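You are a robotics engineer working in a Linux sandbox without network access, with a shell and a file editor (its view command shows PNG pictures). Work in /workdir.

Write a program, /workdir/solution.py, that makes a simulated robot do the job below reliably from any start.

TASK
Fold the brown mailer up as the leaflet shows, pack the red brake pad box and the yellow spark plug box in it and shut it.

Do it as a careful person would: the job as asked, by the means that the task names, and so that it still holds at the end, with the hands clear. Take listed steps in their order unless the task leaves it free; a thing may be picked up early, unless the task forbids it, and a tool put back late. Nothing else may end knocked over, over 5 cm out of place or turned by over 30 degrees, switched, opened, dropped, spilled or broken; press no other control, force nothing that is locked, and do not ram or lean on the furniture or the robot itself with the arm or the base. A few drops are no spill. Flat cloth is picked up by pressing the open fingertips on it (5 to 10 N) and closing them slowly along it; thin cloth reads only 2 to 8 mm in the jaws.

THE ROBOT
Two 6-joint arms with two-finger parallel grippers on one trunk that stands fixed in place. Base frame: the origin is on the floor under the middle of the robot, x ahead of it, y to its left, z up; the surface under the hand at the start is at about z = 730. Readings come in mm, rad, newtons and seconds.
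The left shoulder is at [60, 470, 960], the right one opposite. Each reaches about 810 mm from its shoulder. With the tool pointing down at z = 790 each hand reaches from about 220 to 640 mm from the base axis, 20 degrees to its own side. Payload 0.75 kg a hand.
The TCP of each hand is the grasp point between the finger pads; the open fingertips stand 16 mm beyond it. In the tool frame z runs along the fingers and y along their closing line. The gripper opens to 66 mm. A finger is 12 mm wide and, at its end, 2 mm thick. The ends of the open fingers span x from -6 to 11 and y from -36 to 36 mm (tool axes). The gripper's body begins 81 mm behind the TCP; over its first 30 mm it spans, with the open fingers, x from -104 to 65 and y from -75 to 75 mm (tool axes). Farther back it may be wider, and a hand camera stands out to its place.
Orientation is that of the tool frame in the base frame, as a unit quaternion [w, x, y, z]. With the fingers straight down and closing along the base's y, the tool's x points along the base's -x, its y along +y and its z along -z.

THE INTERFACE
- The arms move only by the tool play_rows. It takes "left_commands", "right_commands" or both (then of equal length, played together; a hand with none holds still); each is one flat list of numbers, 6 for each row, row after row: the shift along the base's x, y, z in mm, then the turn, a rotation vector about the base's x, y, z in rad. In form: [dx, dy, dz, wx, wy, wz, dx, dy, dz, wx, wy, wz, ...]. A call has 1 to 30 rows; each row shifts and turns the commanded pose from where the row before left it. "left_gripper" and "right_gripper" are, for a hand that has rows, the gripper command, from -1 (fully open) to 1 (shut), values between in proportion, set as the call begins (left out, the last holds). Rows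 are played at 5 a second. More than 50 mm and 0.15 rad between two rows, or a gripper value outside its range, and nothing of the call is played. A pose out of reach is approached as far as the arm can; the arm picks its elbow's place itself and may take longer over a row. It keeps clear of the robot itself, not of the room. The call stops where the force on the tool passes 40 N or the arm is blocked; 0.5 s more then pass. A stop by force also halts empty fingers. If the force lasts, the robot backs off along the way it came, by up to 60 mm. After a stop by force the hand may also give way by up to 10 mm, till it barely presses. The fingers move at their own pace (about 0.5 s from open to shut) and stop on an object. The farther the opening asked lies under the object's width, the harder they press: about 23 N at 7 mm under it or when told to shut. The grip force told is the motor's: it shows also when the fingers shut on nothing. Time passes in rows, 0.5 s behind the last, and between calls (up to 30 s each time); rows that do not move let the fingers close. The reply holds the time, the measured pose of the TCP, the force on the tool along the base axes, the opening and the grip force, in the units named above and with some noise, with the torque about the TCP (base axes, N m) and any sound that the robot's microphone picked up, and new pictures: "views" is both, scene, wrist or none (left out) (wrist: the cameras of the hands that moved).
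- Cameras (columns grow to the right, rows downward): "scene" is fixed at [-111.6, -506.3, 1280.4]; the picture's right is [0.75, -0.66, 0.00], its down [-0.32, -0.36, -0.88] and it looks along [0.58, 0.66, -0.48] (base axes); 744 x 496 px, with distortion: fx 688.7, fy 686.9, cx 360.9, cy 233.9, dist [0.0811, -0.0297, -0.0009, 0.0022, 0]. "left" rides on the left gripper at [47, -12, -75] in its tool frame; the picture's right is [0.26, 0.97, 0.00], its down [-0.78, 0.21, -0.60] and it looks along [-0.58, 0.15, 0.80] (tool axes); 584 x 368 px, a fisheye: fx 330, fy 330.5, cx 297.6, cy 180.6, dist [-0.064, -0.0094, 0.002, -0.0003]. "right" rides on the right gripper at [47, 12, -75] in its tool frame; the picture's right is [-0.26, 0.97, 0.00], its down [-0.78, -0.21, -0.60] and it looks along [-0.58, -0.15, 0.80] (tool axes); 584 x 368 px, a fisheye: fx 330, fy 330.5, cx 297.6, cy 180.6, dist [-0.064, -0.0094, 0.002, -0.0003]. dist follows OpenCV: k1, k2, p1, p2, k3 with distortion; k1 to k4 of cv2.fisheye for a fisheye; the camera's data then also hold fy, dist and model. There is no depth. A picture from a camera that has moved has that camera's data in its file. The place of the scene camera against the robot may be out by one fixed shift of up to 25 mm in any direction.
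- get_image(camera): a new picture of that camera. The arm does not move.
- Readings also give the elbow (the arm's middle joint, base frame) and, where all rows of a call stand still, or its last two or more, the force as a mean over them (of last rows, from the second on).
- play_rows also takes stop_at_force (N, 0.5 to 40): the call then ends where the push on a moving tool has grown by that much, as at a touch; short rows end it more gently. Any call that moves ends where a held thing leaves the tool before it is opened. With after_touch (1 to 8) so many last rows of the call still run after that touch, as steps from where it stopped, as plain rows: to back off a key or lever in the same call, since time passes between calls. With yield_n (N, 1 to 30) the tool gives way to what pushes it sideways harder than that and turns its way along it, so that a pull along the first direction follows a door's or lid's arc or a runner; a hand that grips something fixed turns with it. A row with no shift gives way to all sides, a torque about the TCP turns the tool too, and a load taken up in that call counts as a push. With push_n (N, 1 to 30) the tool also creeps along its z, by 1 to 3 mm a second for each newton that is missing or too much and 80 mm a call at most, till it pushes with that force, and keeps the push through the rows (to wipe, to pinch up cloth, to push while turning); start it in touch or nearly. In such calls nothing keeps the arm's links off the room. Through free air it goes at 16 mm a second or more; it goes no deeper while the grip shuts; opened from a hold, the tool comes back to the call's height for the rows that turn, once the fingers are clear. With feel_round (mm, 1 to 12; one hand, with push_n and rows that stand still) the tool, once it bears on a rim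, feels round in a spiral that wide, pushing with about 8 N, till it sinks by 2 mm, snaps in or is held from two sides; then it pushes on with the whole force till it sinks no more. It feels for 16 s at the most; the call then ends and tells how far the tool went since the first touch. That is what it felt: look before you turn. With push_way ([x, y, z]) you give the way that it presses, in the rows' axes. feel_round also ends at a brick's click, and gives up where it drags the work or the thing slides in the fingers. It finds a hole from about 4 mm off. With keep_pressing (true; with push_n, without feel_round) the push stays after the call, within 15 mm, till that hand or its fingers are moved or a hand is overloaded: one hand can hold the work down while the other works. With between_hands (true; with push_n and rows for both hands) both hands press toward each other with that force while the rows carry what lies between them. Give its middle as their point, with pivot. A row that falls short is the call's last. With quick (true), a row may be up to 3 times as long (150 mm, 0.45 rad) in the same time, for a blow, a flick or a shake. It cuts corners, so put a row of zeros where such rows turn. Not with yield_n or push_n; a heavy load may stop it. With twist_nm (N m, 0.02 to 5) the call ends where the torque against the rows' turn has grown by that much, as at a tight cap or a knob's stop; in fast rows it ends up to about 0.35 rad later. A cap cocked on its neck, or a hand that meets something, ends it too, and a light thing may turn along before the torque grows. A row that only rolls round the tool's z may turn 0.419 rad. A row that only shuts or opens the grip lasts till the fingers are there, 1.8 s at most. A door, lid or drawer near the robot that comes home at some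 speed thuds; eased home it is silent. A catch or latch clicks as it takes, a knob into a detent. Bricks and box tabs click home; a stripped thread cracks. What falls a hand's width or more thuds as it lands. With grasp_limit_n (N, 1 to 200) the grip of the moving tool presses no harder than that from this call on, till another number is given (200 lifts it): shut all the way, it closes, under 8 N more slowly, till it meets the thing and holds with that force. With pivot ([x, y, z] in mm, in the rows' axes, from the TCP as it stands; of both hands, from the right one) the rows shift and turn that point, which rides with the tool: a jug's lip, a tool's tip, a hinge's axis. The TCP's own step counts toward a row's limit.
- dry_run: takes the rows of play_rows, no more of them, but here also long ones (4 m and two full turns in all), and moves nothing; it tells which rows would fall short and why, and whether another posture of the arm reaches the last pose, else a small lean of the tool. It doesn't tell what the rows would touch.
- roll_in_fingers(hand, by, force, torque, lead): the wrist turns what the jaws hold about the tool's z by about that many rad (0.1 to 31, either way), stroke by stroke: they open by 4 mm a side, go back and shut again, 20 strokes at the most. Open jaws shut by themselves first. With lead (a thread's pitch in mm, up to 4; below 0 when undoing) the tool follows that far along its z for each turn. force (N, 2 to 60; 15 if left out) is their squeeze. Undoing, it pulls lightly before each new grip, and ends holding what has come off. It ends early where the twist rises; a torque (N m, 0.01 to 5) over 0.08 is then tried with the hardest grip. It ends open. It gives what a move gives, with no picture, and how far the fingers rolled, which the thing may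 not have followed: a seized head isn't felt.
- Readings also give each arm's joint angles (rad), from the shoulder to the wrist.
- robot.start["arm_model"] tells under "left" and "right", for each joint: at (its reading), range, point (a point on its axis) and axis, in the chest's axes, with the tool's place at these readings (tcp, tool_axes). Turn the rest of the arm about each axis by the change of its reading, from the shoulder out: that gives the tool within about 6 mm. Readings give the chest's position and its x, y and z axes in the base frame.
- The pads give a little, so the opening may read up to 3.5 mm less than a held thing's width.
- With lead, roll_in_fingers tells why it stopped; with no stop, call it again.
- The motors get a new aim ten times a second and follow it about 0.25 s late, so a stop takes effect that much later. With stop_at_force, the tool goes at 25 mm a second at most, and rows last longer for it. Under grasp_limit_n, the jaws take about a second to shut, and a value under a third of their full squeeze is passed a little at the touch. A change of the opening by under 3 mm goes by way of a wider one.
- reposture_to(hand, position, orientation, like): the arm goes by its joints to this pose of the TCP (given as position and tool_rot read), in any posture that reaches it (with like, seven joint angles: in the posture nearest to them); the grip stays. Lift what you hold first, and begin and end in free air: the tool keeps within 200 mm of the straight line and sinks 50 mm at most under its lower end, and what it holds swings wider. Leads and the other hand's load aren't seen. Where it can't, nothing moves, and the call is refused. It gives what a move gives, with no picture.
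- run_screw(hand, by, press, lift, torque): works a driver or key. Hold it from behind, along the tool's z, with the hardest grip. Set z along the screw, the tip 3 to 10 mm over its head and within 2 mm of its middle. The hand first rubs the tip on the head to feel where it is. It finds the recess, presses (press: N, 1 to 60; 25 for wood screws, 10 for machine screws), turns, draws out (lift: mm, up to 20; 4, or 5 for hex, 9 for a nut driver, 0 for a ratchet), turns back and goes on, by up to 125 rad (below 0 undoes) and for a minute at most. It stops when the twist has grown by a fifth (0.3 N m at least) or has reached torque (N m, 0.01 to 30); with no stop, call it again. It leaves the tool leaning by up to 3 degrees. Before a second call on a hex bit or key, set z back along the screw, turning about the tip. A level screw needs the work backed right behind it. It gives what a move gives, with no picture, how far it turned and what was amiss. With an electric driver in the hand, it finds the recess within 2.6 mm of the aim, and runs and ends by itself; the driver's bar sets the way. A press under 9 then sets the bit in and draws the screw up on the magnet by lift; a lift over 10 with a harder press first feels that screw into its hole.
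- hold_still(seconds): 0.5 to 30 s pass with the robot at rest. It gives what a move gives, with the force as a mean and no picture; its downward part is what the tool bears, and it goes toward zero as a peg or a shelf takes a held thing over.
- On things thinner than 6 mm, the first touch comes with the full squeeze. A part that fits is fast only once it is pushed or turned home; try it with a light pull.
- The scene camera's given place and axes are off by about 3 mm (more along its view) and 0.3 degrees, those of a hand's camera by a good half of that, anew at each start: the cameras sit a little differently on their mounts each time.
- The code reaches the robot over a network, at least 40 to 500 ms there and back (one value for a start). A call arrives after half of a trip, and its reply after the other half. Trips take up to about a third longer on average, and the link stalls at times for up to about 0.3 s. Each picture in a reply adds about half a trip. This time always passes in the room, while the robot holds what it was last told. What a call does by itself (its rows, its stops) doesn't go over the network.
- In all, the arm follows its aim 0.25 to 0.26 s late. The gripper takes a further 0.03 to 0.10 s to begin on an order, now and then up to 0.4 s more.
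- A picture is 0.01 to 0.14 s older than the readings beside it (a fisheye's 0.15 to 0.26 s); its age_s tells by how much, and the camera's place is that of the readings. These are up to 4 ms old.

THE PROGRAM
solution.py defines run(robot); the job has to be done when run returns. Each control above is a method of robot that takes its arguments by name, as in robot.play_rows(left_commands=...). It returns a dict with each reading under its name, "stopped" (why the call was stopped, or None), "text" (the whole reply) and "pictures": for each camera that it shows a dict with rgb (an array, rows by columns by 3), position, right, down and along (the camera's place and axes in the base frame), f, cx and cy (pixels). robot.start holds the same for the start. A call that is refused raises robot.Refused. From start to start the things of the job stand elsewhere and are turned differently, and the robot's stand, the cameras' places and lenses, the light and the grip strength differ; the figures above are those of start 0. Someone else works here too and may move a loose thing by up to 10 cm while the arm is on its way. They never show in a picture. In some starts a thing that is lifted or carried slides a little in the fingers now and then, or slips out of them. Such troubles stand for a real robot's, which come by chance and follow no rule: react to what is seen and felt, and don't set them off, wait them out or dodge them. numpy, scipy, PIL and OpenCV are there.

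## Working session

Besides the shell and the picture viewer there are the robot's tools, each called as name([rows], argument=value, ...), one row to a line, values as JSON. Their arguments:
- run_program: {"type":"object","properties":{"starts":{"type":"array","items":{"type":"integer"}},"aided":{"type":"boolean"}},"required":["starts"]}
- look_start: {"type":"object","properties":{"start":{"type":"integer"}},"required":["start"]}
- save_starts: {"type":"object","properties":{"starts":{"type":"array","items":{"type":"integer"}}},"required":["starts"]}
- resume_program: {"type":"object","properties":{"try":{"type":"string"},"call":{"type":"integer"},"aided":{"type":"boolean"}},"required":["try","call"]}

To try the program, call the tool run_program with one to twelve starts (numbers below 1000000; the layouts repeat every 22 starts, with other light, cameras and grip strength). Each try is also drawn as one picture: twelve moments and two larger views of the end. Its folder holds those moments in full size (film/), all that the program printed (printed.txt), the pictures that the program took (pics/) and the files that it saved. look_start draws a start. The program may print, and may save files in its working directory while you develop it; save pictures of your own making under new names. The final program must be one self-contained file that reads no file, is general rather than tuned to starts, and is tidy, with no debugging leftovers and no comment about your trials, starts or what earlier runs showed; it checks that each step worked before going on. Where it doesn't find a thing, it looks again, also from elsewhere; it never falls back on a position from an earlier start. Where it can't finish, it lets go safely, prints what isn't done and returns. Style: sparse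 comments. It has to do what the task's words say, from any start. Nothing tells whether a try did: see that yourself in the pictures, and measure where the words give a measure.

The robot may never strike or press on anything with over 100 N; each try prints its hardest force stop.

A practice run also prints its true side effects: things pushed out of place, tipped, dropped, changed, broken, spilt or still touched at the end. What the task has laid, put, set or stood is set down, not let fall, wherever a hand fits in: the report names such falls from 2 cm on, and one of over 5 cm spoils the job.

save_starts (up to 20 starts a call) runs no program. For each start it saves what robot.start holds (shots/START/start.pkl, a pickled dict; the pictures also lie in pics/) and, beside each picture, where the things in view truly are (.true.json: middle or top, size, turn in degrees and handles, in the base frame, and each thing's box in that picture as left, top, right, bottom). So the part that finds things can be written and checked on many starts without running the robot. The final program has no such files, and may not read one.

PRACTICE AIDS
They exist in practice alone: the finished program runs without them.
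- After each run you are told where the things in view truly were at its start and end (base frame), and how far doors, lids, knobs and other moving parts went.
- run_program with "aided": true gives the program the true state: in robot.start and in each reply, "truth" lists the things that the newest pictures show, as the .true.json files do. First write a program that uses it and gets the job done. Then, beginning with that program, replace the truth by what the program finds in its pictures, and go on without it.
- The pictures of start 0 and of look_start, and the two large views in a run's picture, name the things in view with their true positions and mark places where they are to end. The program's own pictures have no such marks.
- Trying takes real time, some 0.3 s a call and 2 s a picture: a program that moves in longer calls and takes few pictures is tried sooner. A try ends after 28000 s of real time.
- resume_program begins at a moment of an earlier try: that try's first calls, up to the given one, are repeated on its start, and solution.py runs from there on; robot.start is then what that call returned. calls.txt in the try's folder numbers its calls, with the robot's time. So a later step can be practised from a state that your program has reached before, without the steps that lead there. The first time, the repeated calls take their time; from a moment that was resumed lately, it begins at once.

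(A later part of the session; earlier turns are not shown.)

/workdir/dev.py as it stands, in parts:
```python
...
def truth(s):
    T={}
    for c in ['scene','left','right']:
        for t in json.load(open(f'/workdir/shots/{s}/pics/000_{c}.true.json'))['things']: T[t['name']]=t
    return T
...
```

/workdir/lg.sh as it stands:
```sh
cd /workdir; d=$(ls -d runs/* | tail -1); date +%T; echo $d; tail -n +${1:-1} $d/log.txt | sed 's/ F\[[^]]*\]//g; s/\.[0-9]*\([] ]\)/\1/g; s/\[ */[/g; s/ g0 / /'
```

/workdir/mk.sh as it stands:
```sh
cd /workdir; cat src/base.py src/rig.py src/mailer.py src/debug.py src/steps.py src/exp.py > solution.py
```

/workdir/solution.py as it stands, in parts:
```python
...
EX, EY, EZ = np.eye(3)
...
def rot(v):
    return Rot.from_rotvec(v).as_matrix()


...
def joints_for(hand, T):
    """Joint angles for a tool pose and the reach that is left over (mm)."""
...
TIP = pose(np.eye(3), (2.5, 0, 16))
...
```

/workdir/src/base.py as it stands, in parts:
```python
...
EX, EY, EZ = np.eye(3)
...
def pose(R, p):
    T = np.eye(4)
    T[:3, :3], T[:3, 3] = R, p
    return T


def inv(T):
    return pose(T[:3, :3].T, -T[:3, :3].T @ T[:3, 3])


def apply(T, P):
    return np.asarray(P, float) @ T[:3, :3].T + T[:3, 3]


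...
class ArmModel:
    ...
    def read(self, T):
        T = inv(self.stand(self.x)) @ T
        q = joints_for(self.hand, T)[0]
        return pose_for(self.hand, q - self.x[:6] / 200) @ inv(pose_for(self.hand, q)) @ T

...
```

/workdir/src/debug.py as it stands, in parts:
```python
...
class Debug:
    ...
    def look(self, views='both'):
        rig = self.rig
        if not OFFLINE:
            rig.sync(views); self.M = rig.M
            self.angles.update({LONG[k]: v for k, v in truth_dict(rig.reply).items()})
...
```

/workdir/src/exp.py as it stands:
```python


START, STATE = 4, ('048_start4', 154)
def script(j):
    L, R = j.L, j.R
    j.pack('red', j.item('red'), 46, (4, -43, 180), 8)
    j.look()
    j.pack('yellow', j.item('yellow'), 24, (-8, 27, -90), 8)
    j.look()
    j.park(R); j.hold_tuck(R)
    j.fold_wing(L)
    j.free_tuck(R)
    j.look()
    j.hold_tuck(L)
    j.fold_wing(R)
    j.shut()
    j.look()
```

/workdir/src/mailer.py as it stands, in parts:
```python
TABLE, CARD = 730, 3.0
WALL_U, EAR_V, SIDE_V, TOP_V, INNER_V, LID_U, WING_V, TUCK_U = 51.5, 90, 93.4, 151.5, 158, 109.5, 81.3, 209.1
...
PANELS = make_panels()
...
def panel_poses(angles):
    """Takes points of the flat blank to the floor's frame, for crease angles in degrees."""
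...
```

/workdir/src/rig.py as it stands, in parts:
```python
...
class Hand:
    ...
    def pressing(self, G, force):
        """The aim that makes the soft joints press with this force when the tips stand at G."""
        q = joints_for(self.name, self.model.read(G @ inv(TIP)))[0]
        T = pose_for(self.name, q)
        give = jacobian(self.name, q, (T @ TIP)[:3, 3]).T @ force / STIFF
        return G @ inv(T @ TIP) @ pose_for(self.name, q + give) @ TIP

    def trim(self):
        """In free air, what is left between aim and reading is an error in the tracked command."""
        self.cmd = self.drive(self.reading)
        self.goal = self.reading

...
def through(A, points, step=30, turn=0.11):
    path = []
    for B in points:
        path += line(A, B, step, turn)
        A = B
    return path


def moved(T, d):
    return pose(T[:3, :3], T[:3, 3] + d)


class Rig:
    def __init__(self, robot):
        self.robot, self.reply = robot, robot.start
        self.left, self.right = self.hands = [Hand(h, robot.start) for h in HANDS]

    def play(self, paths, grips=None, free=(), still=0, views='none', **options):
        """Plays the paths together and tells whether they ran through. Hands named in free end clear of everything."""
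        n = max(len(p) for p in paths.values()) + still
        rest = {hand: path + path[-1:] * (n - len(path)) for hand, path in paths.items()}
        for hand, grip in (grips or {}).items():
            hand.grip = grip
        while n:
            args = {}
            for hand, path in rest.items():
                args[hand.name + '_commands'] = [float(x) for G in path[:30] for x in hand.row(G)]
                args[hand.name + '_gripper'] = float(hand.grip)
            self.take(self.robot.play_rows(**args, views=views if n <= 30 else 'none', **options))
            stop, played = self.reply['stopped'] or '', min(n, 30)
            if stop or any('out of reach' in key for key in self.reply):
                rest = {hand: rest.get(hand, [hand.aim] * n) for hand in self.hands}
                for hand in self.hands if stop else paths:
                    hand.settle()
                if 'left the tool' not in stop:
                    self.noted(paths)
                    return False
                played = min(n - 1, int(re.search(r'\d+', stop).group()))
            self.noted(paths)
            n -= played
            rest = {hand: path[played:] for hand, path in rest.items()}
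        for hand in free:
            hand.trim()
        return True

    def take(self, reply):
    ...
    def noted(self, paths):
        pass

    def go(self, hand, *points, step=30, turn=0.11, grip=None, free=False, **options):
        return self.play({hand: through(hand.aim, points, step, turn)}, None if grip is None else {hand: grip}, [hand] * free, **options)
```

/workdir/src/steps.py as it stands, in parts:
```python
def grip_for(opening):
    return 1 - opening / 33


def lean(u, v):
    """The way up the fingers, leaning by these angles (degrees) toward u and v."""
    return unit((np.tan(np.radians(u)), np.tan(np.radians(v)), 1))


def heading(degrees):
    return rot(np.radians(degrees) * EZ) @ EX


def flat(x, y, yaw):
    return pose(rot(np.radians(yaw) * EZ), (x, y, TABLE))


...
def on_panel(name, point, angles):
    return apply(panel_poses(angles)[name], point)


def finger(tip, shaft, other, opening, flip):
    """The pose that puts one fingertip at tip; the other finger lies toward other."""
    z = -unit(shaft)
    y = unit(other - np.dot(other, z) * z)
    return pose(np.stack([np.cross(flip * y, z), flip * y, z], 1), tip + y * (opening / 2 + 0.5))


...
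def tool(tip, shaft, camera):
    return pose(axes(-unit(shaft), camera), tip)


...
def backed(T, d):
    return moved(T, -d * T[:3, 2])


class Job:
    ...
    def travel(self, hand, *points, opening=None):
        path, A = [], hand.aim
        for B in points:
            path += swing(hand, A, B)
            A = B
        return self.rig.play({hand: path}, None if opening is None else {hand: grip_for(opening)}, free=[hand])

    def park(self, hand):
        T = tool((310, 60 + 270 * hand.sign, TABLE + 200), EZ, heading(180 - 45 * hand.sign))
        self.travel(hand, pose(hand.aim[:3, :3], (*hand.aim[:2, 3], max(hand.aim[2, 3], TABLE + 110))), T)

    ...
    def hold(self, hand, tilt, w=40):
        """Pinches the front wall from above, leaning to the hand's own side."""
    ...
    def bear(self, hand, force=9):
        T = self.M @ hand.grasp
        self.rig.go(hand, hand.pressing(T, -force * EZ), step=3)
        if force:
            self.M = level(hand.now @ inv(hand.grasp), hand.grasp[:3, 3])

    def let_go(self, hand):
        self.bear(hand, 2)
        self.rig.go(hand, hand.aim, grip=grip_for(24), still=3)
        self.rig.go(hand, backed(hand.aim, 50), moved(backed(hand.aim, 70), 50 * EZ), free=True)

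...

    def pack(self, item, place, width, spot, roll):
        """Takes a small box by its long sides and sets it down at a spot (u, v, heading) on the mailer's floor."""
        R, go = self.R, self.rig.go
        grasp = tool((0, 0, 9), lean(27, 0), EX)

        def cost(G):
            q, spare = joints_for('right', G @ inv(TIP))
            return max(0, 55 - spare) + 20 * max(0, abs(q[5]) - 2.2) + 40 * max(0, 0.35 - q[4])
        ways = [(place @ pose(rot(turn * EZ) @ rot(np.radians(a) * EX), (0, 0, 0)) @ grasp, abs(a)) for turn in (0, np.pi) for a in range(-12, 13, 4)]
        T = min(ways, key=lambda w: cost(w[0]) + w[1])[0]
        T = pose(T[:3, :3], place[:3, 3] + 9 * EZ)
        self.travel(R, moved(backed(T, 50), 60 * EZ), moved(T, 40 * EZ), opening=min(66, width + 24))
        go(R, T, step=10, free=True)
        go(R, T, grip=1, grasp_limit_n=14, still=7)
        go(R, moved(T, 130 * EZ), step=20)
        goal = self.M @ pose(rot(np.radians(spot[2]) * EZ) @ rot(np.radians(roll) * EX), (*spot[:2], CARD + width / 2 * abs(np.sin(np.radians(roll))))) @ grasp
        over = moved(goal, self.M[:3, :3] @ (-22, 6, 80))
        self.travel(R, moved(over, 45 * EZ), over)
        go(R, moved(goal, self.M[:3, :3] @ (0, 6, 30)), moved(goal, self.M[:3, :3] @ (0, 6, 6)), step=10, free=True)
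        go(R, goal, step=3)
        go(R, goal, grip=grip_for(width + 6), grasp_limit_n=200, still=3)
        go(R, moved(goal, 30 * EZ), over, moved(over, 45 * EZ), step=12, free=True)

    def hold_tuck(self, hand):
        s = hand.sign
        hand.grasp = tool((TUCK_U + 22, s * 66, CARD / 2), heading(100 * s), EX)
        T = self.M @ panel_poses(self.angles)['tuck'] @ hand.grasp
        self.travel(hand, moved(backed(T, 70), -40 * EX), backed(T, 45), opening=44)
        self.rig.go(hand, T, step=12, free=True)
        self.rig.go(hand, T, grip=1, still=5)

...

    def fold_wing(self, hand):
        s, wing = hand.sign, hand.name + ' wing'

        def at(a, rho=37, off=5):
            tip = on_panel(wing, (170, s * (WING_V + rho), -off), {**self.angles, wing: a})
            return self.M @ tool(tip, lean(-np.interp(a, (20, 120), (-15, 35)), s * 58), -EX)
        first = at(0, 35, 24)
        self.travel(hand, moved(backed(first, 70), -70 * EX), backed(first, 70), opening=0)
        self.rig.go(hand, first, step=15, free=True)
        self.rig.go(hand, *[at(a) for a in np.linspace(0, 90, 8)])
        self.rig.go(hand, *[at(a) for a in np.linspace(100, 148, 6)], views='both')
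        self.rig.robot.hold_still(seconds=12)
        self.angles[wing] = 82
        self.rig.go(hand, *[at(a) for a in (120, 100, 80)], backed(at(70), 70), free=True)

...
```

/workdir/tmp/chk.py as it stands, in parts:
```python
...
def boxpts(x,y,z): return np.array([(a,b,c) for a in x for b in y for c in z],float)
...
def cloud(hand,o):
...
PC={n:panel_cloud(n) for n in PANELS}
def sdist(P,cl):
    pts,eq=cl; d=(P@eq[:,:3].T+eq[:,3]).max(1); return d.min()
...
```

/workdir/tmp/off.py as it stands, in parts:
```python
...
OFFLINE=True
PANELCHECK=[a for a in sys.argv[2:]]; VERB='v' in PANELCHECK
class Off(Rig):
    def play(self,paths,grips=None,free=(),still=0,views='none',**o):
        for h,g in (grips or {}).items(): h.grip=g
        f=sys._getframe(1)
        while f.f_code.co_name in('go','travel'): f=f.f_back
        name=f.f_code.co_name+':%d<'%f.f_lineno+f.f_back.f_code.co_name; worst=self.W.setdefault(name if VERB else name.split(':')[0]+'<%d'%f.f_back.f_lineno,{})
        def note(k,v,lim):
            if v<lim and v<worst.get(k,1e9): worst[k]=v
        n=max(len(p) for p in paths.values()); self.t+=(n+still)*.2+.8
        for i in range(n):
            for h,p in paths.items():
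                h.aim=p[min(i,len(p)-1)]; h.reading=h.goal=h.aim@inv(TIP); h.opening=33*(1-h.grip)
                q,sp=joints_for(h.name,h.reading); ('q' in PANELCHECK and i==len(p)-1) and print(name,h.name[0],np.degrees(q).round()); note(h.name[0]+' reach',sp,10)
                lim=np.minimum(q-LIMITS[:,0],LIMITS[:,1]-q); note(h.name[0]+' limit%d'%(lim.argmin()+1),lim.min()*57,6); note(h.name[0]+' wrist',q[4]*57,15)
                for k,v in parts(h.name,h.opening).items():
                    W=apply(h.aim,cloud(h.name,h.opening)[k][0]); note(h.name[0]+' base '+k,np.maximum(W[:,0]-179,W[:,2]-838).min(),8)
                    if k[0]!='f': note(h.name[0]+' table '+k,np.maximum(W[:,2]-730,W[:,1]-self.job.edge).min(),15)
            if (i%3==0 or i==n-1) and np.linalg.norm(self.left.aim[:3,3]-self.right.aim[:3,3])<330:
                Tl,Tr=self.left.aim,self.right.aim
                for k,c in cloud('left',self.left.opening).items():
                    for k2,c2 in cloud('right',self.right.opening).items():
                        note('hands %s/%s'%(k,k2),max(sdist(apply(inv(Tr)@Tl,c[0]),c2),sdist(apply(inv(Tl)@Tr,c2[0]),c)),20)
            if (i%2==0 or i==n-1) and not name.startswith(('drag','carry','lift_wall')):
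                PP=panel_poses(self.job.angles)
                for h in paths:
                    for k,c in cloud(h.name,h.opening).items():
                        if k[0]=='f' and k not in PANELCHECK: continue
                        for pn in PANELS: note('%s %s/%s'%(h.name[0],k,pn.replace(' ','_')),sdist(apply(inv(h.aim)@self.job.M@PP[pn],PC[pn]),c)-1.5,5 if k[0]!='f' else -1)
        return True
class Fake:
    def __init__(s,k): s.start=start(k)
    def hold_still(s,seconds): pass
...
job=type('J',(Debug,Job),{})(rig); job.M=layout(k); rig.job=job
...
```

View /workdir/start0/pics/000_scene.png

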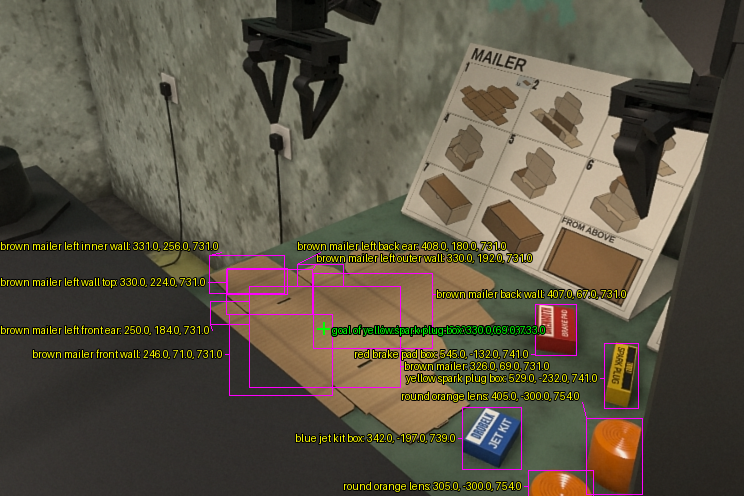

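```bash
cd /workdir && python3 - <<'E'
import re
s=open('src/rig.py').read()
s=s.replace('''class Rig:
''','''class Trouble(Exception):
    pass


class Rig:
''')
s=s.replace('''"""Plays the paths together and tells whether they ran through. Hands named in free end clear of everything."""''','''"""Plays the paths together. Hands named in free end clear of everything."""''')
s=s.replace('''                    self.noted(paths)
                    return False
''','''                    self.noted(paths)
                    raise Trouble(stop or 'out of reach')
''')
s=s.replace('''            hand.trim()
        return True
''','''            hand.trim()
''')
open('src/rig.py','w').write(s)
s=open('src/steps.py').read()
s=s.replace('''        go(R, moved(T, 130 * EZ), step=20)
''','''        go(R, moved(T, 85 * EZ), step=20)
        self.load = inv(T) @ place
''')
s=s.replace('''        self.travel(R, moved(over, 45 * EZ), over)
        go(R, moved(goal, self.M[:3, :3] @ (0, 6, 30))''','''        self.travel(R, *self.round_lid(R.aim, over))
        self.load = None
        go(R, moved(goal, self.M[:3, :3] @ (0, 6, 30))''')
s=s.replace('''        self.travel(R, moved(backed(T, 50), 60 * EZ), moved(T, 40 * EZ), opening=min(66, width + 24))''','''        self.travel(R, *self.round_lid(R.aim, moved(T, 85 * EZ)), moved(T, 40 * EZ), opening=min(66, width + 24))''')
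s=s.replace('''    def pack(self,''','''    def round_lid(self, A, B):
        """Waypoints that keep the right hand clear of the upright lid and its wing."""
        a, b = (apply(inv(self.M), T[:3, 3]) for T in (A, B))
        corners = [(np.clip(p[0], -20, 150), min(p[1], -215), max(a[2], b[2])) for p in (a, b)]
        return [pose(T[:3, :3], apply(self.M, p)) for T, p in zip((A, B), corners)] + [B]

    def pack(self,''')
s=s.replace("go(R, moved(goal, 30 * EZ), over, moved(over, 45 * EZ), step=12, free=True)","go(R, moved(goal, 30 * EZ), over, step=12, free=True)")
open('src/steps.py','w').write(s)
s=open('tmp/off.py').read()
s=s.replace('''                for h in paths:
                    for k,c in cloud(h.name,h.opening).items():
                        if k[0]=='f' and k not in PANELCHECK: continue''','''                for h in paths:
                    if getattr(self.job,'load',None) is not None:
                        bx=boxpts((-43,43),(-23,23),(0,22)); c=(bx,ConvexHull(bx).equations)
                        for pn in PANELS: note('load/%s'%(pn.replace(' ','_')),sdist(apply(inv(h.aim@self.job.load)@self.job.M@PP[pn],PC[pn]),c)-1.5,8)
                    for k,c in cloud(h.name,h.opening).items():
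                        if k[0]=='f' and 'f' not in PANELCHECK and not name.split('<')[0].startswith(('pack','park')): continue''')
open('tmp/off.py','w').write(s)
E
sh mk.sh; python3 tmp/off.py 4 r v
```

```text
pack:681<script [r d405/tuck -12] [r d405/lid 2] [r rail/lid -7] [r rail/tuck -2]
pack:682<script [r d405/lid -2] [r d405/tuck -12] [r rail/lid -6] [r rail/tuck 3]
pack:683<script [r d405/lid -2] [r d405/tuck -12] [r rail/lid -6]
pack:684<script [r d405/tuck -12] [r rail/lid -7] [r rail/tuck -3]
time 112
```

```bash
cd /workdir && python3 - <<'E'
s=open('src/steps.py').read()
a=s.index("        grasp = tool((0, 0, 9), lean(27, 0), EX)"); b=s.index("        T = pose(T[:3, :3], place[:3, 3] + 9 * EZ)")
s=s[:a]+'''        grasp = tool((0, 0, 9), lean(20, 0), -EX)

        def cost(G):
            q, spare = joints_for('right', G @ inv(TIP))
            return max(0, 50 - spare) + 300 * max(0, abs(q[5]) - 2.8) + 60 * max(0, 0.35 - q[4])
        ways = [(place @ pose(rot(np.radians(turn + skew) * EZ) @ rot(np.radians(a) * EX), (0, 0, 0)) @ grasp, abs(a) + 1.5 * abs(skew))
                for turn in (0, 180) for a in range(-12, 13, 4) for skew in range(-15, 16, 5)]
        T, c = min(ways, key=lambda w: cost(w[0]) + w[1])
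        if OFFLINE: print(item, c, cost(T), np.degrees(joints_for('right', T @ inv(TIP))[0]), joints_for('right', T @ inv(TIP))[1])
'''+s[b:]
open('src/steps.py','w').write(s)
s=open('src/exp.py').read()
s=s.replace("(-8, 27, -90), 8","(-6, 27, -90), 12")
open('src/exp.py','w').write(s)
E
sh mk.sh; python3 tmp/off.py 4 r v
cat > tmp/t.py <<'E'
import sys,os; os.chdir('/workdir/tmp')
exec(open('/workdir/tmp/chk.py').read())
exec(open('/workdir/solution.py').read())
grasp = tool((0, 0, 9), lean(20, 0), -EX)
def cost(G):
    q, spare = joints_for('right', G @ inv(TIP))
    return max(0, 50 - spare) + 300 * max(0, abs(q[5]) - 2.8) + 60 * max(0, 0.35 - q[4])
for s in range(22):
    T=truth(s); o=''
    for n in ('red','yellow'):
        t=[v for k,v in T.items() if k.startswith(n)][0]; place=flat(*t['centre'][:2],t['yaw']+90)
        ways = [(place @ pose(rot(np.radians(turn + skew) * EZ) @ rot(np.radians(a) * EX), (0, 0, 0)) @ grasp, abs(a) + 1.5 * abs(skew),a,skew) for turn in (0, 180) for a in range(-12, 13, 4) for skew in range(-15, 16, 5)]
        G,c,a,sk=min(ways, key=lambda w: cost(w[0]) + w[1]); q,sp=joints_for('right', G @ inv(TIP))
        o+='%s (%d,%d,%d) a%d sk%d sp%d q%s | '%(n[0],*t['centre'][:2],t['yaw']+90,a,sk,sp,np.degrees(q[3:]).round().astype(int))
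    print(s,o)
E
python3 tmp/t.py
```

```text
red 4.0 0 [27.6 56.7 59.9 22.3 56.7 91.6] 53.6575678708665
yellow 0.0 0 [  31.3   40.6   93.4  -25.5   34.4 -115. ] 148.79900541888134
pack:683<script [r rail/lid -2] [r rail/tuck 3]
pack:684<script [r rail/lid -2]
pack:685<script [r rail/lid -2]
pack:686<script [r rail/lid -2] [r rail/tuck 1]
time 126
0 r (545,-132,35) a-8 sk5 sp86 q[ 17  39 161] | y (529,-232,205) a8 sk0 sp153 q[ -21   27 -158] | 
1 r (487,-222,248) a0 sk0 sp169 q[ 27  31 114] | y (564,-140,-19) a0 sk0 sp46 q[ -21   56 -111] | 
2 r (545,-171,-28) a0 sk0 sp70 q[ -23   54 -101] | y (484,-243,3) a0 sk0 sp54 q[ 7 82 20] | 
3 r (560,-139,-67) a12 sk0 sp58 q[25 51 77] | y (463,-170,-81) a0 sk0 sp133 q[27 45 91] | 
4 r (545,-137,104) a4 sk0 sp53 q[22 57 92] | y (524,-251,166) a0 sk0 sp148 q[ -25   34 -115] | 
5 r (581,-272,-84) a0 sk0 sp62 q[23 61 86] | y (513,-260,98) a0 sk0 sp79 q[-20  68 -56] | 
6 r (499,-248,-57) a0 sk0 sp99 q[22 61 63] | y (364,-260,5) a0 sk0 sp168 q[ 9 62 19] | 
7 r (576,-151,-76) a8 sk0 sp46 q[22 55 89] | y (377,-223,-28) a0 sk0 sp167 q[20 56 44] | 
8 r (546,-182,-11) a0 sk0 sp94 q[ -22   43 -118] | y (381,-216,6) a0 sk0 sp130 q[10 67 22] | 
9 r (478,-182,174) a0 sk0 sp152 q[ -26   34 -113] | y (553,-260,268) a0 sk0 sp97 q[25 51 92] | 
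10 r (505,-266,-41) a0 sk0 sp80 q[18 70 50] | y (483,-154,-29) a0 sk0 sp103 q[-25  50 -91] | 
11 r (532,-159,-70) a0 sk0 sp52 q[22 63 86] | y (492,-270,-20) a0 sk0 sp72 q[13 75 34] | 
12 r (493,-239,95) a0 sk0 sp80 q[-18  69 -51] | y (530,-318,-14) a0 sk0 sp174 q[ -26   29 -122] | 
13 r (509,-175,36) a-8 sk0 sp141 q[ 20  29 158] | y (380,-236,1) a0 sk0 sp144 q[11 65 24] | 
14 r (581,-228,28) a-4 sk5 sp103 q[ 13  35 160] | y (470,-263,126) a0 sk0 sp152 q[-27  49 -71] | 
15 r (554,-180,268) a0 sk0 sp69 q[ 23  53 103] | y (462,-198,250) a0 sk0 sp179 q[ 28  29 115] | 
16 r (458,-177,28) a4 sk0 sp183 q[ -20   23 -152] | y (553,-247,258) a0 sk0 sp105 q[ 25  46 103] | 
17 r (520,-258,195) a0 sk0 sp173 q[ -10   23 -160] | y (386,-218,6) a0 sk0 sp127 q[10 68 22] | 
18 r (520,-260,-3) a0 sk0 sp165 q[ -23   28 -129] | y (547,-140,151) a0 sk0 sp47 q[ -22   60 -100] | 
19 r (461,-256,-8) a0 sk0 sp87 q[11 74 27] | y (346,-253,1) a0 sk0 sp182 q[12 59 23] | 
20 r (519,-231,194) a0 sk0 sp161 q[ -13   25 -154] | y (537,-140,197) a0 sk0 sp97 q[ -12   36 -151] | 
21 r (522,-159,156) a0 sk0 sp85 q[ -24   51 -101] | y (503,-260,40) a0 sk0 sp188 q[ 16  22 149] | 
```

resume_program(try="048_start4", call=154, aided=true)

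```text
start 4: the program ran to its end; ended at 581 s after 55 calls; force stops 0; side effects: mailer flap is still touched; mailer left dust is still touched; picture: runs/050_start4/film.png
truly, at the start (base frame, mm): brown mailer middle [306.0, 24.0, 731.0], turned -98.0 degrees; red brake pad box middle [545.0, -137.0, 741.0], turned 14.0 degrees; brown mailer inside top [310.0, 24.0, 733.0], turned -98.0 degrees; yellow spark plug box middle [524.0, -251.0, 741.0], turned 76.0 degrees; round orange lens middle [405.0, -300.0, 754.0], turned -90.0 degrees; round orange lens middle [305.0, -300.0, 754.0], turned -90.0 degrees; chrome reflector bowl middle [370.0, -385.0, 741.0], turned -90.0 degrees; blue jet kit box middle [324.0, -230.0, 739.0], turned -90.0 degrees; large white bulb middle [280.0, -417.0, 757.0], turned -90.0 degrees; brown mailer left outer wall middle [324.0, 146.0, 731.0], turned to -0.0 degrees (shut 90.0, open 0.0); brown mailer left back ear middle [400.0, 124.0, 731.0], turned to 0.0 degrees (shut 90.0, open 0.0); brown mailer back wall middle [386.0, 13.0, 731.0], turned to -0.0 degrees (shut 90.0, open 0.0); black lamp housing middle [485.0, -435.0, 744.0], turned -90.0 degrees; brown mailer left wall top middle [328.0, 178.0, 731.0], turned to -0.0 degrees (shut 90.0, open 0.0); red reflector button middle [360.0, -457.0, 737.0], turned -90.0 degrees; brown mailer left front ear middle [244.0, 147.0, 731.0], turned to -0.0 degrees (shut 90.0, open 0.0)
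truly, at the end (base frame, mm): brown mailer middle [475.0, 25.0, 795.0], turned -93.0 degrees; red brake pad box middle [459.0, -10.0, 776.0], turned -93.0 degrees; brown mailer inside top [473.0, 24.0, 799.0], turned -93.0 degrees; yellow spark plug box middle [463.0, 61.0, 760.0], turned 49.0 degrees; brown mailer left lid wing middle [373.0, 129.0, 839.0], turned to -4.2 degrees (shut 90.0, open 0.0); brown mailer tuck flap middle [318.0, 33.0, 787.0], turned to 59.3 degrees (shut 90.0, open 0.0); brown mailer left wall top middle [421.0, 117.0, 803.0], turned to 91.2 degrees (shut 90.0, open 0.0); brown mailer lid middle [369.0, 26.0, 828.0], turned to 17.8 degrees (shut 90.0, open 0.0); brown mailer left inner wall middle [449.0, 112.0, 803.0], turned to 88.1 degrees (shut 90.0, open 0.0); brown mailer left outer wall middle [450.0, 119.0, 804.0], turned to 89.5 degrees (shut 90.0, open 0.0); brown mailer right lid wing middle [372.0, -59.0, 801.0], turned to 76.3 degrees (shut 90.0, open 0.0); brown mailer left front ear middle [450.0, 118.0, 773.0], turned to 89.4 degrees (shut 90.0, open 0.0); brown mailer right wall top middle [413.0, -63.0, 787.0], turned to 94.8 degrees (shut 90.0, open 0.0); brown mailer right outer wall middle [441.0, -67.0, 786.0], turned to 89.5 degrees (shut 90.0, open 0.0); brown mailer right inner wall middle [442.0, -60.0, 787.0], turned to 84.4 degrees (shut 90.0, open 0.0); brown mailer back wall middle [445.0, 21.0, 846.0], turned to 91.3 degrees (shut 90.0, open 0.0)
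truly, parts that move: brown mailer left outer wall turns from 90 (shut) to 0 (open) degrees: -0 at the start, -0 to 89.5 on the way, 89.5 at the end; brown mailer left back ear turns from 90 (shut) to 0 (open) degrees: 0 at the start, 0 to 89.5 on the way, 89.4 at the end; brown mailer back wall turns from 90 (shut) to 0 (open) degrees: -0 at the start, -0 to 91.3 on the way, 91.3 at the end; brown mailer left wall top turns from 90 (shut) to 0 (open) degrees: -0 at the start, -0 to 91.4 on the way, 91.2 at the end; brown mailer left front ear turns from 90 (shut) to 0 (open) degrees: -0 at the start, -0 to 89.4 on the way, 89.4 at the end; brown mailer right lid wing turns from 90 (shut) to 0 (open) degrees: -1.1 at the start, -1.1 to 128.5 on the way, 76.3 at the end; brown mailer right wall top turns from 90 (shut) to 0 (open) degrees: 81.1 at the start, 80.9 to 95.8 on the way, 94.8 at the end; brown mailer tuck flap turns from 90 (shut) to 0 (open) degrees: -1.1 at the start, -1.2 to 82.1 on the way, 59.3 at the end
```

```bash
cd /workdir && sh lg.sh | cut -c1-170
```

```text
21:28:13
runs/050_start4
155 pack r [99 -216 160] d[0 1 4] o66  M378,34,731 -3 t0 lid=-1 rbe=89 rfe=89 ri=98 ro=90 rt=81 rw=-1 tuck=-1
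156 pack r [176 -161 57] d[0 0 8] o66  B=87
157 pack r [177 -158 9] d[1 2 0] o66  
158 pack r [175 -161 6] d[-1 0 -2] o46 g11  
159 pack r [174 -163 83] d[-2 -3 -10] o46 g11  
160 pack r [10 -218 88] d[-1 -2 -7] o46 g11  
161 pack r [-29 -37 92] d[-3 -1 -2] o46 g12  F=84 lfe=89 lt=91
162 pack r [-2 -37 20] d[2 -1 0] o46 g12  li=88
163 pack r [-4 -42 10] d[0 0 -4] o46 g12  lo=90
164 pack r [-2 -38 13 ] d[1 1 -2] o52  M377,30,731 -2 t0
165 pack r [-24 -28 96 ] d[1 4 1] o52  
166 look l [-78 300 196] d[-2 3 -4] o0 g25  
167 pack r [159 -281 50] d[0 -6 1] o48  
168 pack r [159 -270 9] d[1 4 1] o48  
169 pack r [156 -276 6] d[-2 -1 -3] o24 g13  
170 pack r [156 -276 87] d[-3 -2 -7] o24 g13  
171 pack r [12 -228 88] d[-1 -1 -6] o24 g13  
172 pack r [-34 30 90] d[-5 -2 -4] o24 g13  lbe=89
173 pack r [-4 33 21] d[4 1 2] o24 g13  
174 pack r [-7 27 12 ] d[0 1 -2] o24 g13  M376,30,731 -2 t0
175 pack r [0 25 12] d[2 -1 -2] o30  M371,31,731 -1 t0 B=86
176 pack r [-25 32 89] d[-2 -1 -5] o30  
177 look l [-68 300 195] d[-2 3 -4] o0 g25  
178 park r [-53 -242 199] d[1 0 0] o30  
179 hold_tuck r [68 -110 177 ] d[0 0 4] o44  
180 hold_tuck r [66 -64 179] d[-2 1 -1] o44  
181 hold_tuck r [68 -64 179] d[0 1 -1] o2 g33  M370,31,731 -2 t0
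182 fold_wing l [96 179 155] d[0 3 1] o0 g25  M370,30,732 -2 t0
183 fold_wing l [85 116 117] d[-1 -1 1] o0 g24  
184 fold_wing l [60 100 120] d[11 9 -3] o0 g25  M357,22,731 5 t0 lid=-3 lw=33 tuck=0
185 fold_wing l [71 84 120] d[20 15 -2] o0 g25  M366,8,732 7 t0 lw=47 tuck=1
186 hold_still l [71 84 120] d[20 13 -2] o0 g24  M367,6,732 7 t0
187 fold_wing l [33 162 156] d[1 0 -3] o0 g25  M363,27,732 -1 t0 lw=25
188 free_tuck r [76 -64 180] d[1 -1 0] o30  M363,27,731 -1 t0 lid=-1
189 free_tuck r [75 -132 165] d[3 -1 -3] o30  
190 look l [30 162 159] d[-2 0 0] o0 g25  
191 hold_tuck l [65 112 176 ] d[-1 2 3] o44  
192 hold_tuck l [66 63 180] d[-1 -3 0] o44  
193 hold_tuck l [66 63 180] d[0 0 0] o2 g33  M364,29,731 0 t0
194 fold_wing r [92 -181 155] d[-2 -3 1] o0 g26  M364,30,732 0 t0
195 fold_wing r [86 -116 117] d[1 3 0] o0 g26  
196 fold_wing r [37 -98 121] d[4 -6 -2] o0 g25  M359,34,732 -3 t0 rw=67
197 fold_wing r [39 -66 120] d[4 -5 -2] o0 g26  M365,36,732 -1 t0 lid=-2 rw=127
198 hold_still r [37 -65 120 ] d[5 -3 -2] o0 g26  M367,36,732 0 t0 rw=128
199 fold_wing r [19 -166 155] d[2 1 -4] o0 g26  M367,35,732 0 t0 rw=76
200 shut l [-33 63 157] d[0 0 0] o2 g34  M425,24,740 -9 t9 lid=24 lw=-1 rt=87 rw=79 tuck=58
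201 shut l [-50 63 154] d[5 2 5] o2 g33  M424,25,746 -8 t16 lw=-5 tuck=66
202 shut l [-57 63 150] d[7 3 7] o2 g33  M423,25,748 -8 t19 lid=26 lw=-6 rt=92 tuck=70
203 shut l [-63 63 146] d[9 4 12] o2 g34  M422,25,751 -8 t22 lw=-8 rt=94 tuck=75
204 shut l [-69 63 142 ] d[14 4 19] o2 g33  M421,24,754 -8 t26 lid=27 lw=-11 rt=96 rw=78 tuck=82
205 shut l [-103 61 105] d[2 -1 -1] o2 g33  M488,20,789 -5 t80 lid=8 lw=-5 ri=84 rw=76 tuck=62
206 shut l [-102 61 89] d[1 -1 -2] o2 g33  M482,22,791 -4 t85 lid=11 lw=-7 tuck=66
207 shut l [-99 62 78] d[1 0 0] o2 g33  M478,24,794 -3 t88 B=91 lid=14 tuck=65
208 shut l [-98 63 68] d[2 1 0] o2 g33  M475,24,795 -3 t90 lid=18 lw=-4 tuck=59
209 look l [-100 63 68 ] d[2 1 -1] o2 g34  rt=95
```

View /workdir/runs/050_start4/film.png

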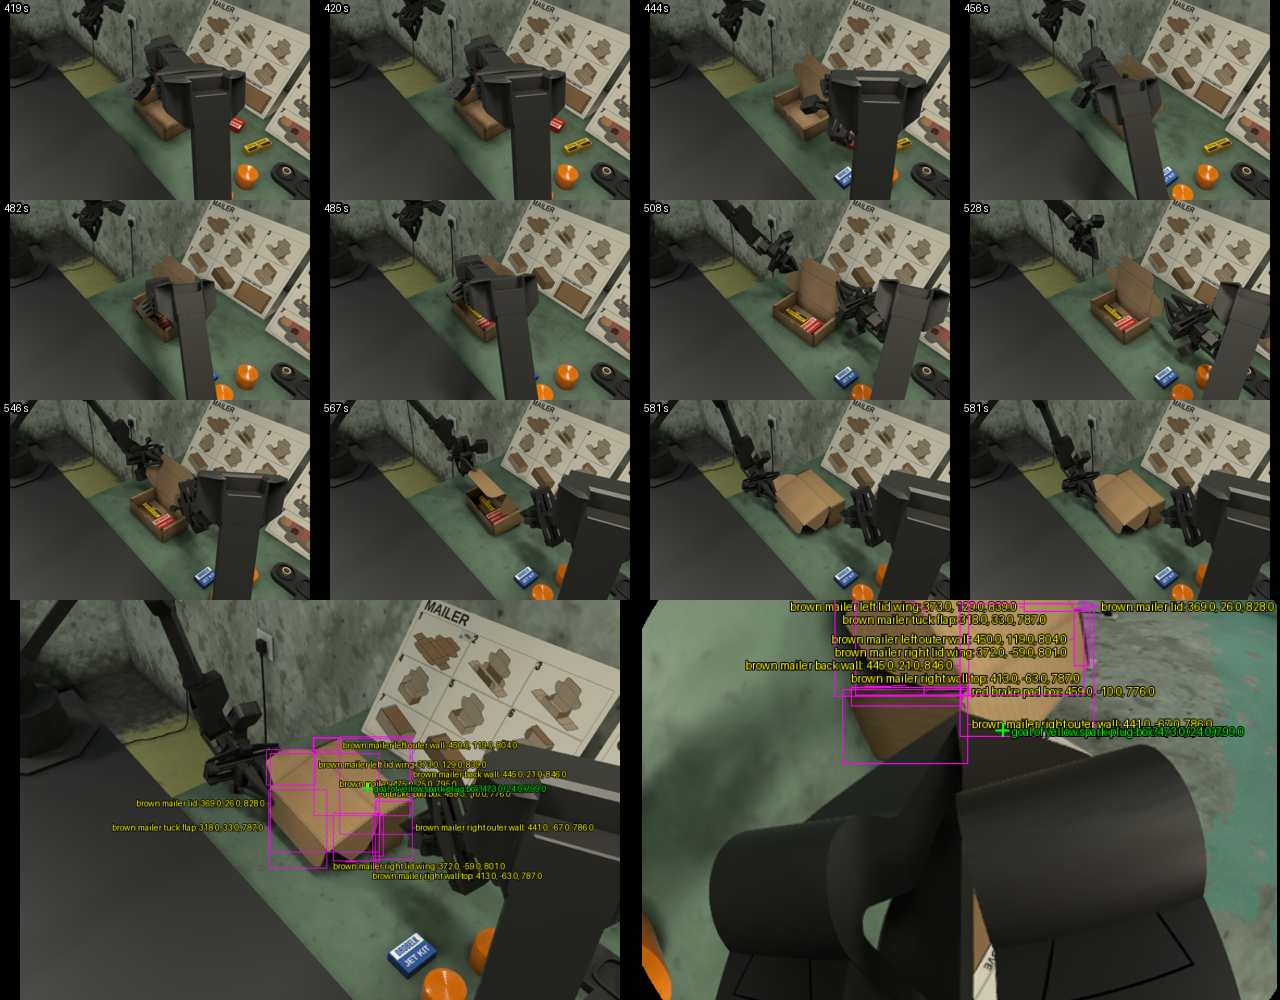

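```bash
cd /workdir
python3 - <<'E'
s=open('src/steps.py').read()
a=s.index("    def hold_tuck(self"); 
s=s[:a]+'''    def fold_wing(self, hand, camera=1):
        """One finger pushes the wing round; then the jaws squeeze it toward the lid."""
        s, wing, go = hand.sign, hand.name + ' wing', self.rig.go

        def at(a, opening, rho=37, off=4):
            tip = on_panel(wing, (156, s * (WING_V + rho), -off), {**self.angles, wing: a})
            return self.M @ finger(tip, lean(np.interp(a, (0, 90), (25, 0)), s * 58), EX, opening, s * camera)
        first = at(0, 44, 35, 20)
        self.travel(hand, moved(backed(first, 70), -70 * EX), backed(first, 70), opening=44)
        go(hand, first, step=15, free=True)
        go(hand, *[at(a, 44) for a in np.linspace(0, 120, 13)], views='both')
        for a, opening in ((132, 34), (144, 26), (152, 18)):
            go(hand, at(a, opening), grip=grip_for(opening), still=2)
        self.rig.robot.hold_still(seconds=12)
        self.angles[wing] = 84
        go(hand, at(120, 44), at(100, 44), at(80, 44), backed(at(70, 44), 70), grip=grip_for(44), free=True)

    def shut(self):
        L, R, go = self.L, self.R, self.rig.go
        L.grasp = tool((TUCK_U + 28, 68, CARD / 2), heading(85), EX)
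        back = self.angles['back']

        def at(lid, tuck):
            self.angles.update(lid=lid, tuck=tuck)
            return self.M @ panel_poses({'back': back, 'lid': lid, 'tuck': tuck})['tuck'] @ L.grasp
        T = at(self.angles['lid'], 0)
        self.travel(L, backed(T, 70), opening=44)
        go(L, T, step=12, free=True)
        go(L, T, grip=1, still=5)
        go(L, *[at(0, a) for a in np.linspace(8, 96, 12)], views='both')
        for a in (15, 22, 30, 40, 50):
            go(L, at(a, np.interp(a, (40, 55, 66, 74), (96, 108, 106, 98))), step=6, still=1)
        self.let_go(R)
        for a in (60, 68, 74):
            go(L, at(a, np.interp(a, (40, 55, 66, 74), (96, 108, 106, 98))), step=6, still=1, views='both')
'''
open('src/steps.py','w').write(s)
open('src/exp.py','w').write('''

START, STATE = 4, ('050_start4', 177)
def script(j):
    L, R = j.L, j.R
    j.park(R)
    j.hold(L, 45, 55); j.bear(L)
    j.fold_wing(R, CAM)
    j.let_go(L); j.park(L)
    j.look()
    j.hold(R, 50, 60); j.bear(R)
    j.fold_wing(L, CAM)
    j.shut()
CAM = 1
''')
E
sh mk.sh; python3 tmp/off.py 4 r v q | grep -v "^hold\|^park\|^let_go\|^bear"; sed -i 's/^CAM = 1/CAM = -1/' src/exp.py; sh mk.sh; echo;  python3 tmp/off.py 4 r v q | grep "fold_wing"
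```

```text
fold_wing:696<script r [  19.   39.   87.   67.   68. -111.]
fold_wing:697<script r [  26.   45.   83.   71.   62. -111.]
fold_wing:698<script r [  37.   34.  102.   94.   40. -126.]
fold_wing:700<script r [  38.   35.  101.   94.   39. -126.]
fold_wing:700<script r [  39.   36.  100.   94.   39. -125.]
fold_wing:700<script r [  39.   36.   99.   94.   38. -124.]
fold_wing:703<script r [  26.   24.  112.   83.   50. -124.]
fold_wing:696<script l [  12.   42.   80.   60.   80. -113.]
fold_wing:697<script l [  19.   46.   81.   64.   72. -115.]
fold_wing:698<script l [  28.   33.  106.   84.   51. -130.]
fold_wing:700<script l [  29.   33.  106.   85.   50. -129.]
fold_wing:700<script l [  30.   33.  105.   85.   50. -129.]
fold_wing:700<script l [  30.   33.  105.   85.   49. -128.]
fold_wing:703<script l [  15.   26.  109.   71.   62. -126.]
shut:714<script l [ 13.  33. 109.  95.  80.  41.]
shut:715<script l [ 23.  36. 105. 102.  74.  42.]
shut:716<script l [ 23.  36. 105. 102.  74.  42.]
shut:717<script l [ 25.  39. 115. 115.  79. -69.]
shut:719<script l [ 27.  40. 119. 117.  82. -89.]
shut:719<script l [ 27.  41. 121. 118.  83. -98.]
shut:719<script l [  28.   42.  122.  119.   85. -109.]
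shut:719<script l [  29.   45.  123.  120.   87. -122.]
shut:719<script l [  29.   48.  121.  119.   89. -142.]
shut:722<script l [  30.   52.  120.  119.   91. -157.]
shut:722<script l [  30.   54.  119.  119.   92. -163.]
shut:722<script l [  30.   56.  119.  119.   93. -164.]
shut:722<script [l table eye -6] [l table motor 9] [l table rail 14]
time 95

fold_wing:696<script r [18. 39. 87. 67. 68. 68.]
fold_wing:697<script r [25. 45. 84. 72. 62. 68.]
fold_wing:698<script r [ 37.  35. 103.  95.  40.  52.]
fold_wing:700<script r [ 38.  35. 102.  95.  39.  53.]
fold_wing:700<script r [ 38.  36. 101.  95.  39.  54.]
fold_wing:700<script r [ 39.  36. 100.  95.  39.  54.]
fold_wing:703<script r [ 25.  25. 112.  83.  50.  55.]
fold_wing:696<script l [12. 43. 80. 60. 80. 66.]
fold_wing:697<script l [19. 46. 81. 64. 72. 65.]
fold_wing:698<script l [ 28.  33. 107.  85.  51.  50.]
fold_wing:700<script l [ 29.  33. 106.  85.  50.  50.]
fold_wing:700<script l [ 29.  34. 105.  85.  50.  50.]
fold_wing:700<script l [ 30.  34. 105.  85.  49.  51.]
fold_wing:703<script l [ 15.  26. 110.  72.  62.  53.]
```

```bash
cd /workdir && python3 - <<'E'
s=open('src/steps.py').read()
s=s.replace("def fold_wing(self, hand, camera=1):","def fold_wing(self, hand):").replace("EX, opening, s * camera)","EX, opening, -s)")
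a=s.index("    def shut(self"); 
s=s[:a]+'''    def fold_tuck(self, hand):
        s, go = hand.sign, self.rig.go
        grasp = tool((TUCK_U + 30, s * 66, CARD / 2), heading(s * 80), EX)

        def at(a):
            self.angles['tuck'] = a
            return self.M @ panel_poses(self.angles)['tuck'] @ grasp
        T = at(self.angles['tuck'])
        self.travel(hand, backed(T, 70), opening=44)
        go(hand, T, step=12, free=True)
        go(hand, T, grip=1, still=5)
        go(hand, *[at(a) for a in np.linspace(8, 130, 18)], views='both')
        self.rig.robot.hold_still(seconds=10)
        go(hand, *[at(a) for a in np.linspace(122, 76, 7)])
        go(hand, hand.aim, grip=grip_for(22), still=3)
        go(hand, backed(hand.aim, 80), free=True)

    def shut(self, hand, holder):
        """One fingertip brings the lid down while the other steers the tuck in behind the front wall."""
        s, go = hand.sign, self.rig.go

        def at(lid, tuck, opening):
            self.angles.update(lid=lid, tuck=tuck)
            P = panel_poses(self.angles)
            rear, corner, out = apply(P['lid'], (TUCK_U - 30, s * 25, -1)), apply(P['tuck'], (TUCK_U, 0, -1)), -P['tuck'][:3, 2]
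            tilt = np.degrees(np.arctan2(out[2], -out[0]) - np.arccos(np.clip((corner - rear) @ out / (opening + 0.5), -1, 1)))
            tilt = np.interp(lid, (0, 30, 60, 90), (22, 8, -15, -8))
            return self.M @ finger(rear, lean(tilt, s * 18), -EX, opening, s)
        first = at(-8, 76, 66)
        self.travel(hand, moved(first, 90 * EZ), opening=66)
        go(hand, first, step=12, free=True)
        for a in (10, 20, 28, 36, 44):
            go(hand, at(a, 76, 66), step=5)
        self.let_go(holder)
        for lid, tuck, opening in ((48, 95, 50), (52, 108, 38), (60, 110, 35), (68, 106, 35), (74, 98, 42), (82, 92, 50), (90, 90, 56)):
            go(hand, at(lid, tuck, opening), grip=grip_for(opening), step=4, still=1, views='both' if lid == 60 else 'none')
        T = hand.aim
        go(hand, hand.pressing(T, -8 * EZ), step=3, still=3)
        go(hand, T, moved(T, 60 * EZ), step=10, free=True)
'''
open('src/steps.py','w').write(s)
open('src/exp.py','w').write('''

START, STATE = 4, ('050_start4', 177)
def script(j):
    L, R = j.L, j.R
    j.park(R)
    j.hold(R, 50, 60); j.bear(R)
    j.fold_tuck(L)
    j.look()
    j.fold_wing(L)
    j.let_go(R); j.park(R)
    j.look()
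    j.hold(L, 55, 60); j.bear(L)
    j.fold_wing(R)
    j.shut(R, L)
    j.park(L); j.park(R); j.look()
    j.rig.robot.hold_still(seconds=20)
''')
E
sh mk.sh; python3 tmp/off.py 4 r v q f| grep -v "^hold.* [lr] \[ \|^park.* [lr] \[ \|^let_go.* [lr] \[ \|^bear.* [lr] \[ \|^fold_wing.* [lr] \[[ 0-9]"
```

```text
fold_tuck:713<script l [ 15.  29. 110.  94.  74.  47.]
fold_tuck:714<script l [ 24.  34. 104. 101.  67.  47.]
fold_tuck:715<script l [ 24.  34. 104. 101.  67.  47.]
fold_tuck:716<script l [  28.   45.  114.  126.   83. -108.]
fold_tuck:718<script l [ 29.  34. 119. 123.  71. -49.]
fold_tuck:719<script l [ 29.  34. 119. 123.  71. -49.]
fold_tuck:720<script l [ 17.  30. 128. 113.  78. -52.]
shut:734<script r [ 44.  57.  18.  28. 106. 140.]
shut:735<script r [ 44.  53.  43.  27.  87. 130.]
shut:737<script r [ 47.  45.  57.  25.  77. 130.]
shut:737<script r [ 49.  41.  66.  22.  69. 132.]
shut:737<script r [ 51.  38.  71.  20.  63. 134.]
shut:737<script r [ 54.  35.  78.  16.  55. 138.]
shut:737<script r [ 57.  33.  83.   9.  47. 144.]
shut:740<script r [ 58.  33.  84.   6.  45. 148.]
shut:740<script r [ 59.  33.  86.   2.  42. 151.]
shut:740<script r [ 62.  32.  89.  -9.  36. 162.]
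shut:740<script r [ 62.  33.  90.  -6.  36. 160.]
shut:740<script r [ 62.  34.  90.  -4.  36. 159.]
shut:740<script r [ 62.  34.  90.  -1.  35. 156.]
shut:740<script r [ 62.  35.  90.   2.  35. 154.]
shut:742<script r [ 62.  36.  91.   1.  36. 154.]
shut:743<script r [ 62.  29.  88.   1.  43. 154.]
hold:547<script [r f-1/right_front_ear -7] [r f-1/right_outer -8] [r f-1/right_top -8] [r f-1/right_inner -8] [l f+1/left_front_ear -7] [l f+1/left_outer -8] [l f+1/left_top -8] [l f+1/left_inner -8]
hold:548<script [r f+1/front -6] [r f+1/right_front_ear -6] [r f-1/right_front_ear -8] [r f-1/right_outer -8] [r f-1/right_top -8] [r f-1/right_inner -8] [l f+1/left_front_ear -8] [l f+1/left_outer -8] [l f+1/left_top -8] [l f+1/left_inner -8] [l f-1/front -6] [l f-1/left_front_ear -6]
bear:563<script [r f+1/front -6] [r f+1/right_front_ear -5] [r f-1/right_front_ear -9] [r f-1/right_outer -10] [r f-1/right_top -10] [r f-1/right_inner -9] [r f-1/front -3] [l f+1/left_front_ear -9] [l f+1/left_outer -9] [l f+1/left_top -9] [l f+1/left_inner -8] [l f-1/front -5] [l f-1/left_front_ear -5] [l f+1/front -5]
fold_tuck:715<script [l f+1/tuck -1] [l f-1/tuck -1]
fold_tuck:716<script [l f+1/tuck -3] [l f+1/left_wing -5] [l f-1/tuck -1]
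fold_tuck:718<script [l f+1/left_wing -4] [l f-1/tuck -3] [l f+1/tuck -1]
fold_wing:698<script [l f+1/left_wing -1] [r f-1/right_wing -2]
fold_wing:700<script [l f-1/lid -6] [l f-1/left_wing -6] [r f+1/lid -6] [r f+1/right_wing -6]
fold_wing:703<script [l f+1/left_wing -6] [r f-1/right_wing -6]
bear:563<let_go [r f+1/front -5] [r f+1/right_front_ear -5] [r f-1/right_front_ear -10] [r f-1/right_outer -11] [r f-1/right_top -11] [r f-1/right_inner -9] [l f+1/left_front_ear -10] [l f+1/left_outer -10] [l f+1/left_top -10] [l f+1/left_inner -9] [l f-1/front -5] [l f-1/left_front_ear -5] [l f+1/left_wing -1]
let_go:569<script [r f-1/right_front_ear -8] [r f-1/right_outer -8] [r f-1/right_top -8] [r f-1/right_inner -8]
let_go:570<script [r f-1/right_front_ear -4] [r f-1/right_outer -4] [r f-1/right_top -4] [r f-1/right_inner -4]
shut:734<script [r reach 1]
shut:735<script [r reach 4] [r f+1/lid -1]
shut:737<script [r f-1/tuck -5]
let_go:569<shut [l f+1/left_front_ear -8] [l f+1/left_outer -8] [l f+1/left_top -8] [l f+1/left_inner -8] [l f+1/left_wing -6]
let_go:570<shut [l f+1/left_front_ear -4] [l f+1/left_outer -4] [l f+1/left_top -4] [l f+1/left_inner -4]
shut:742<script [r f+1/lid -4]
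shut:743<script [r f+1/lid -2]
time 135
```

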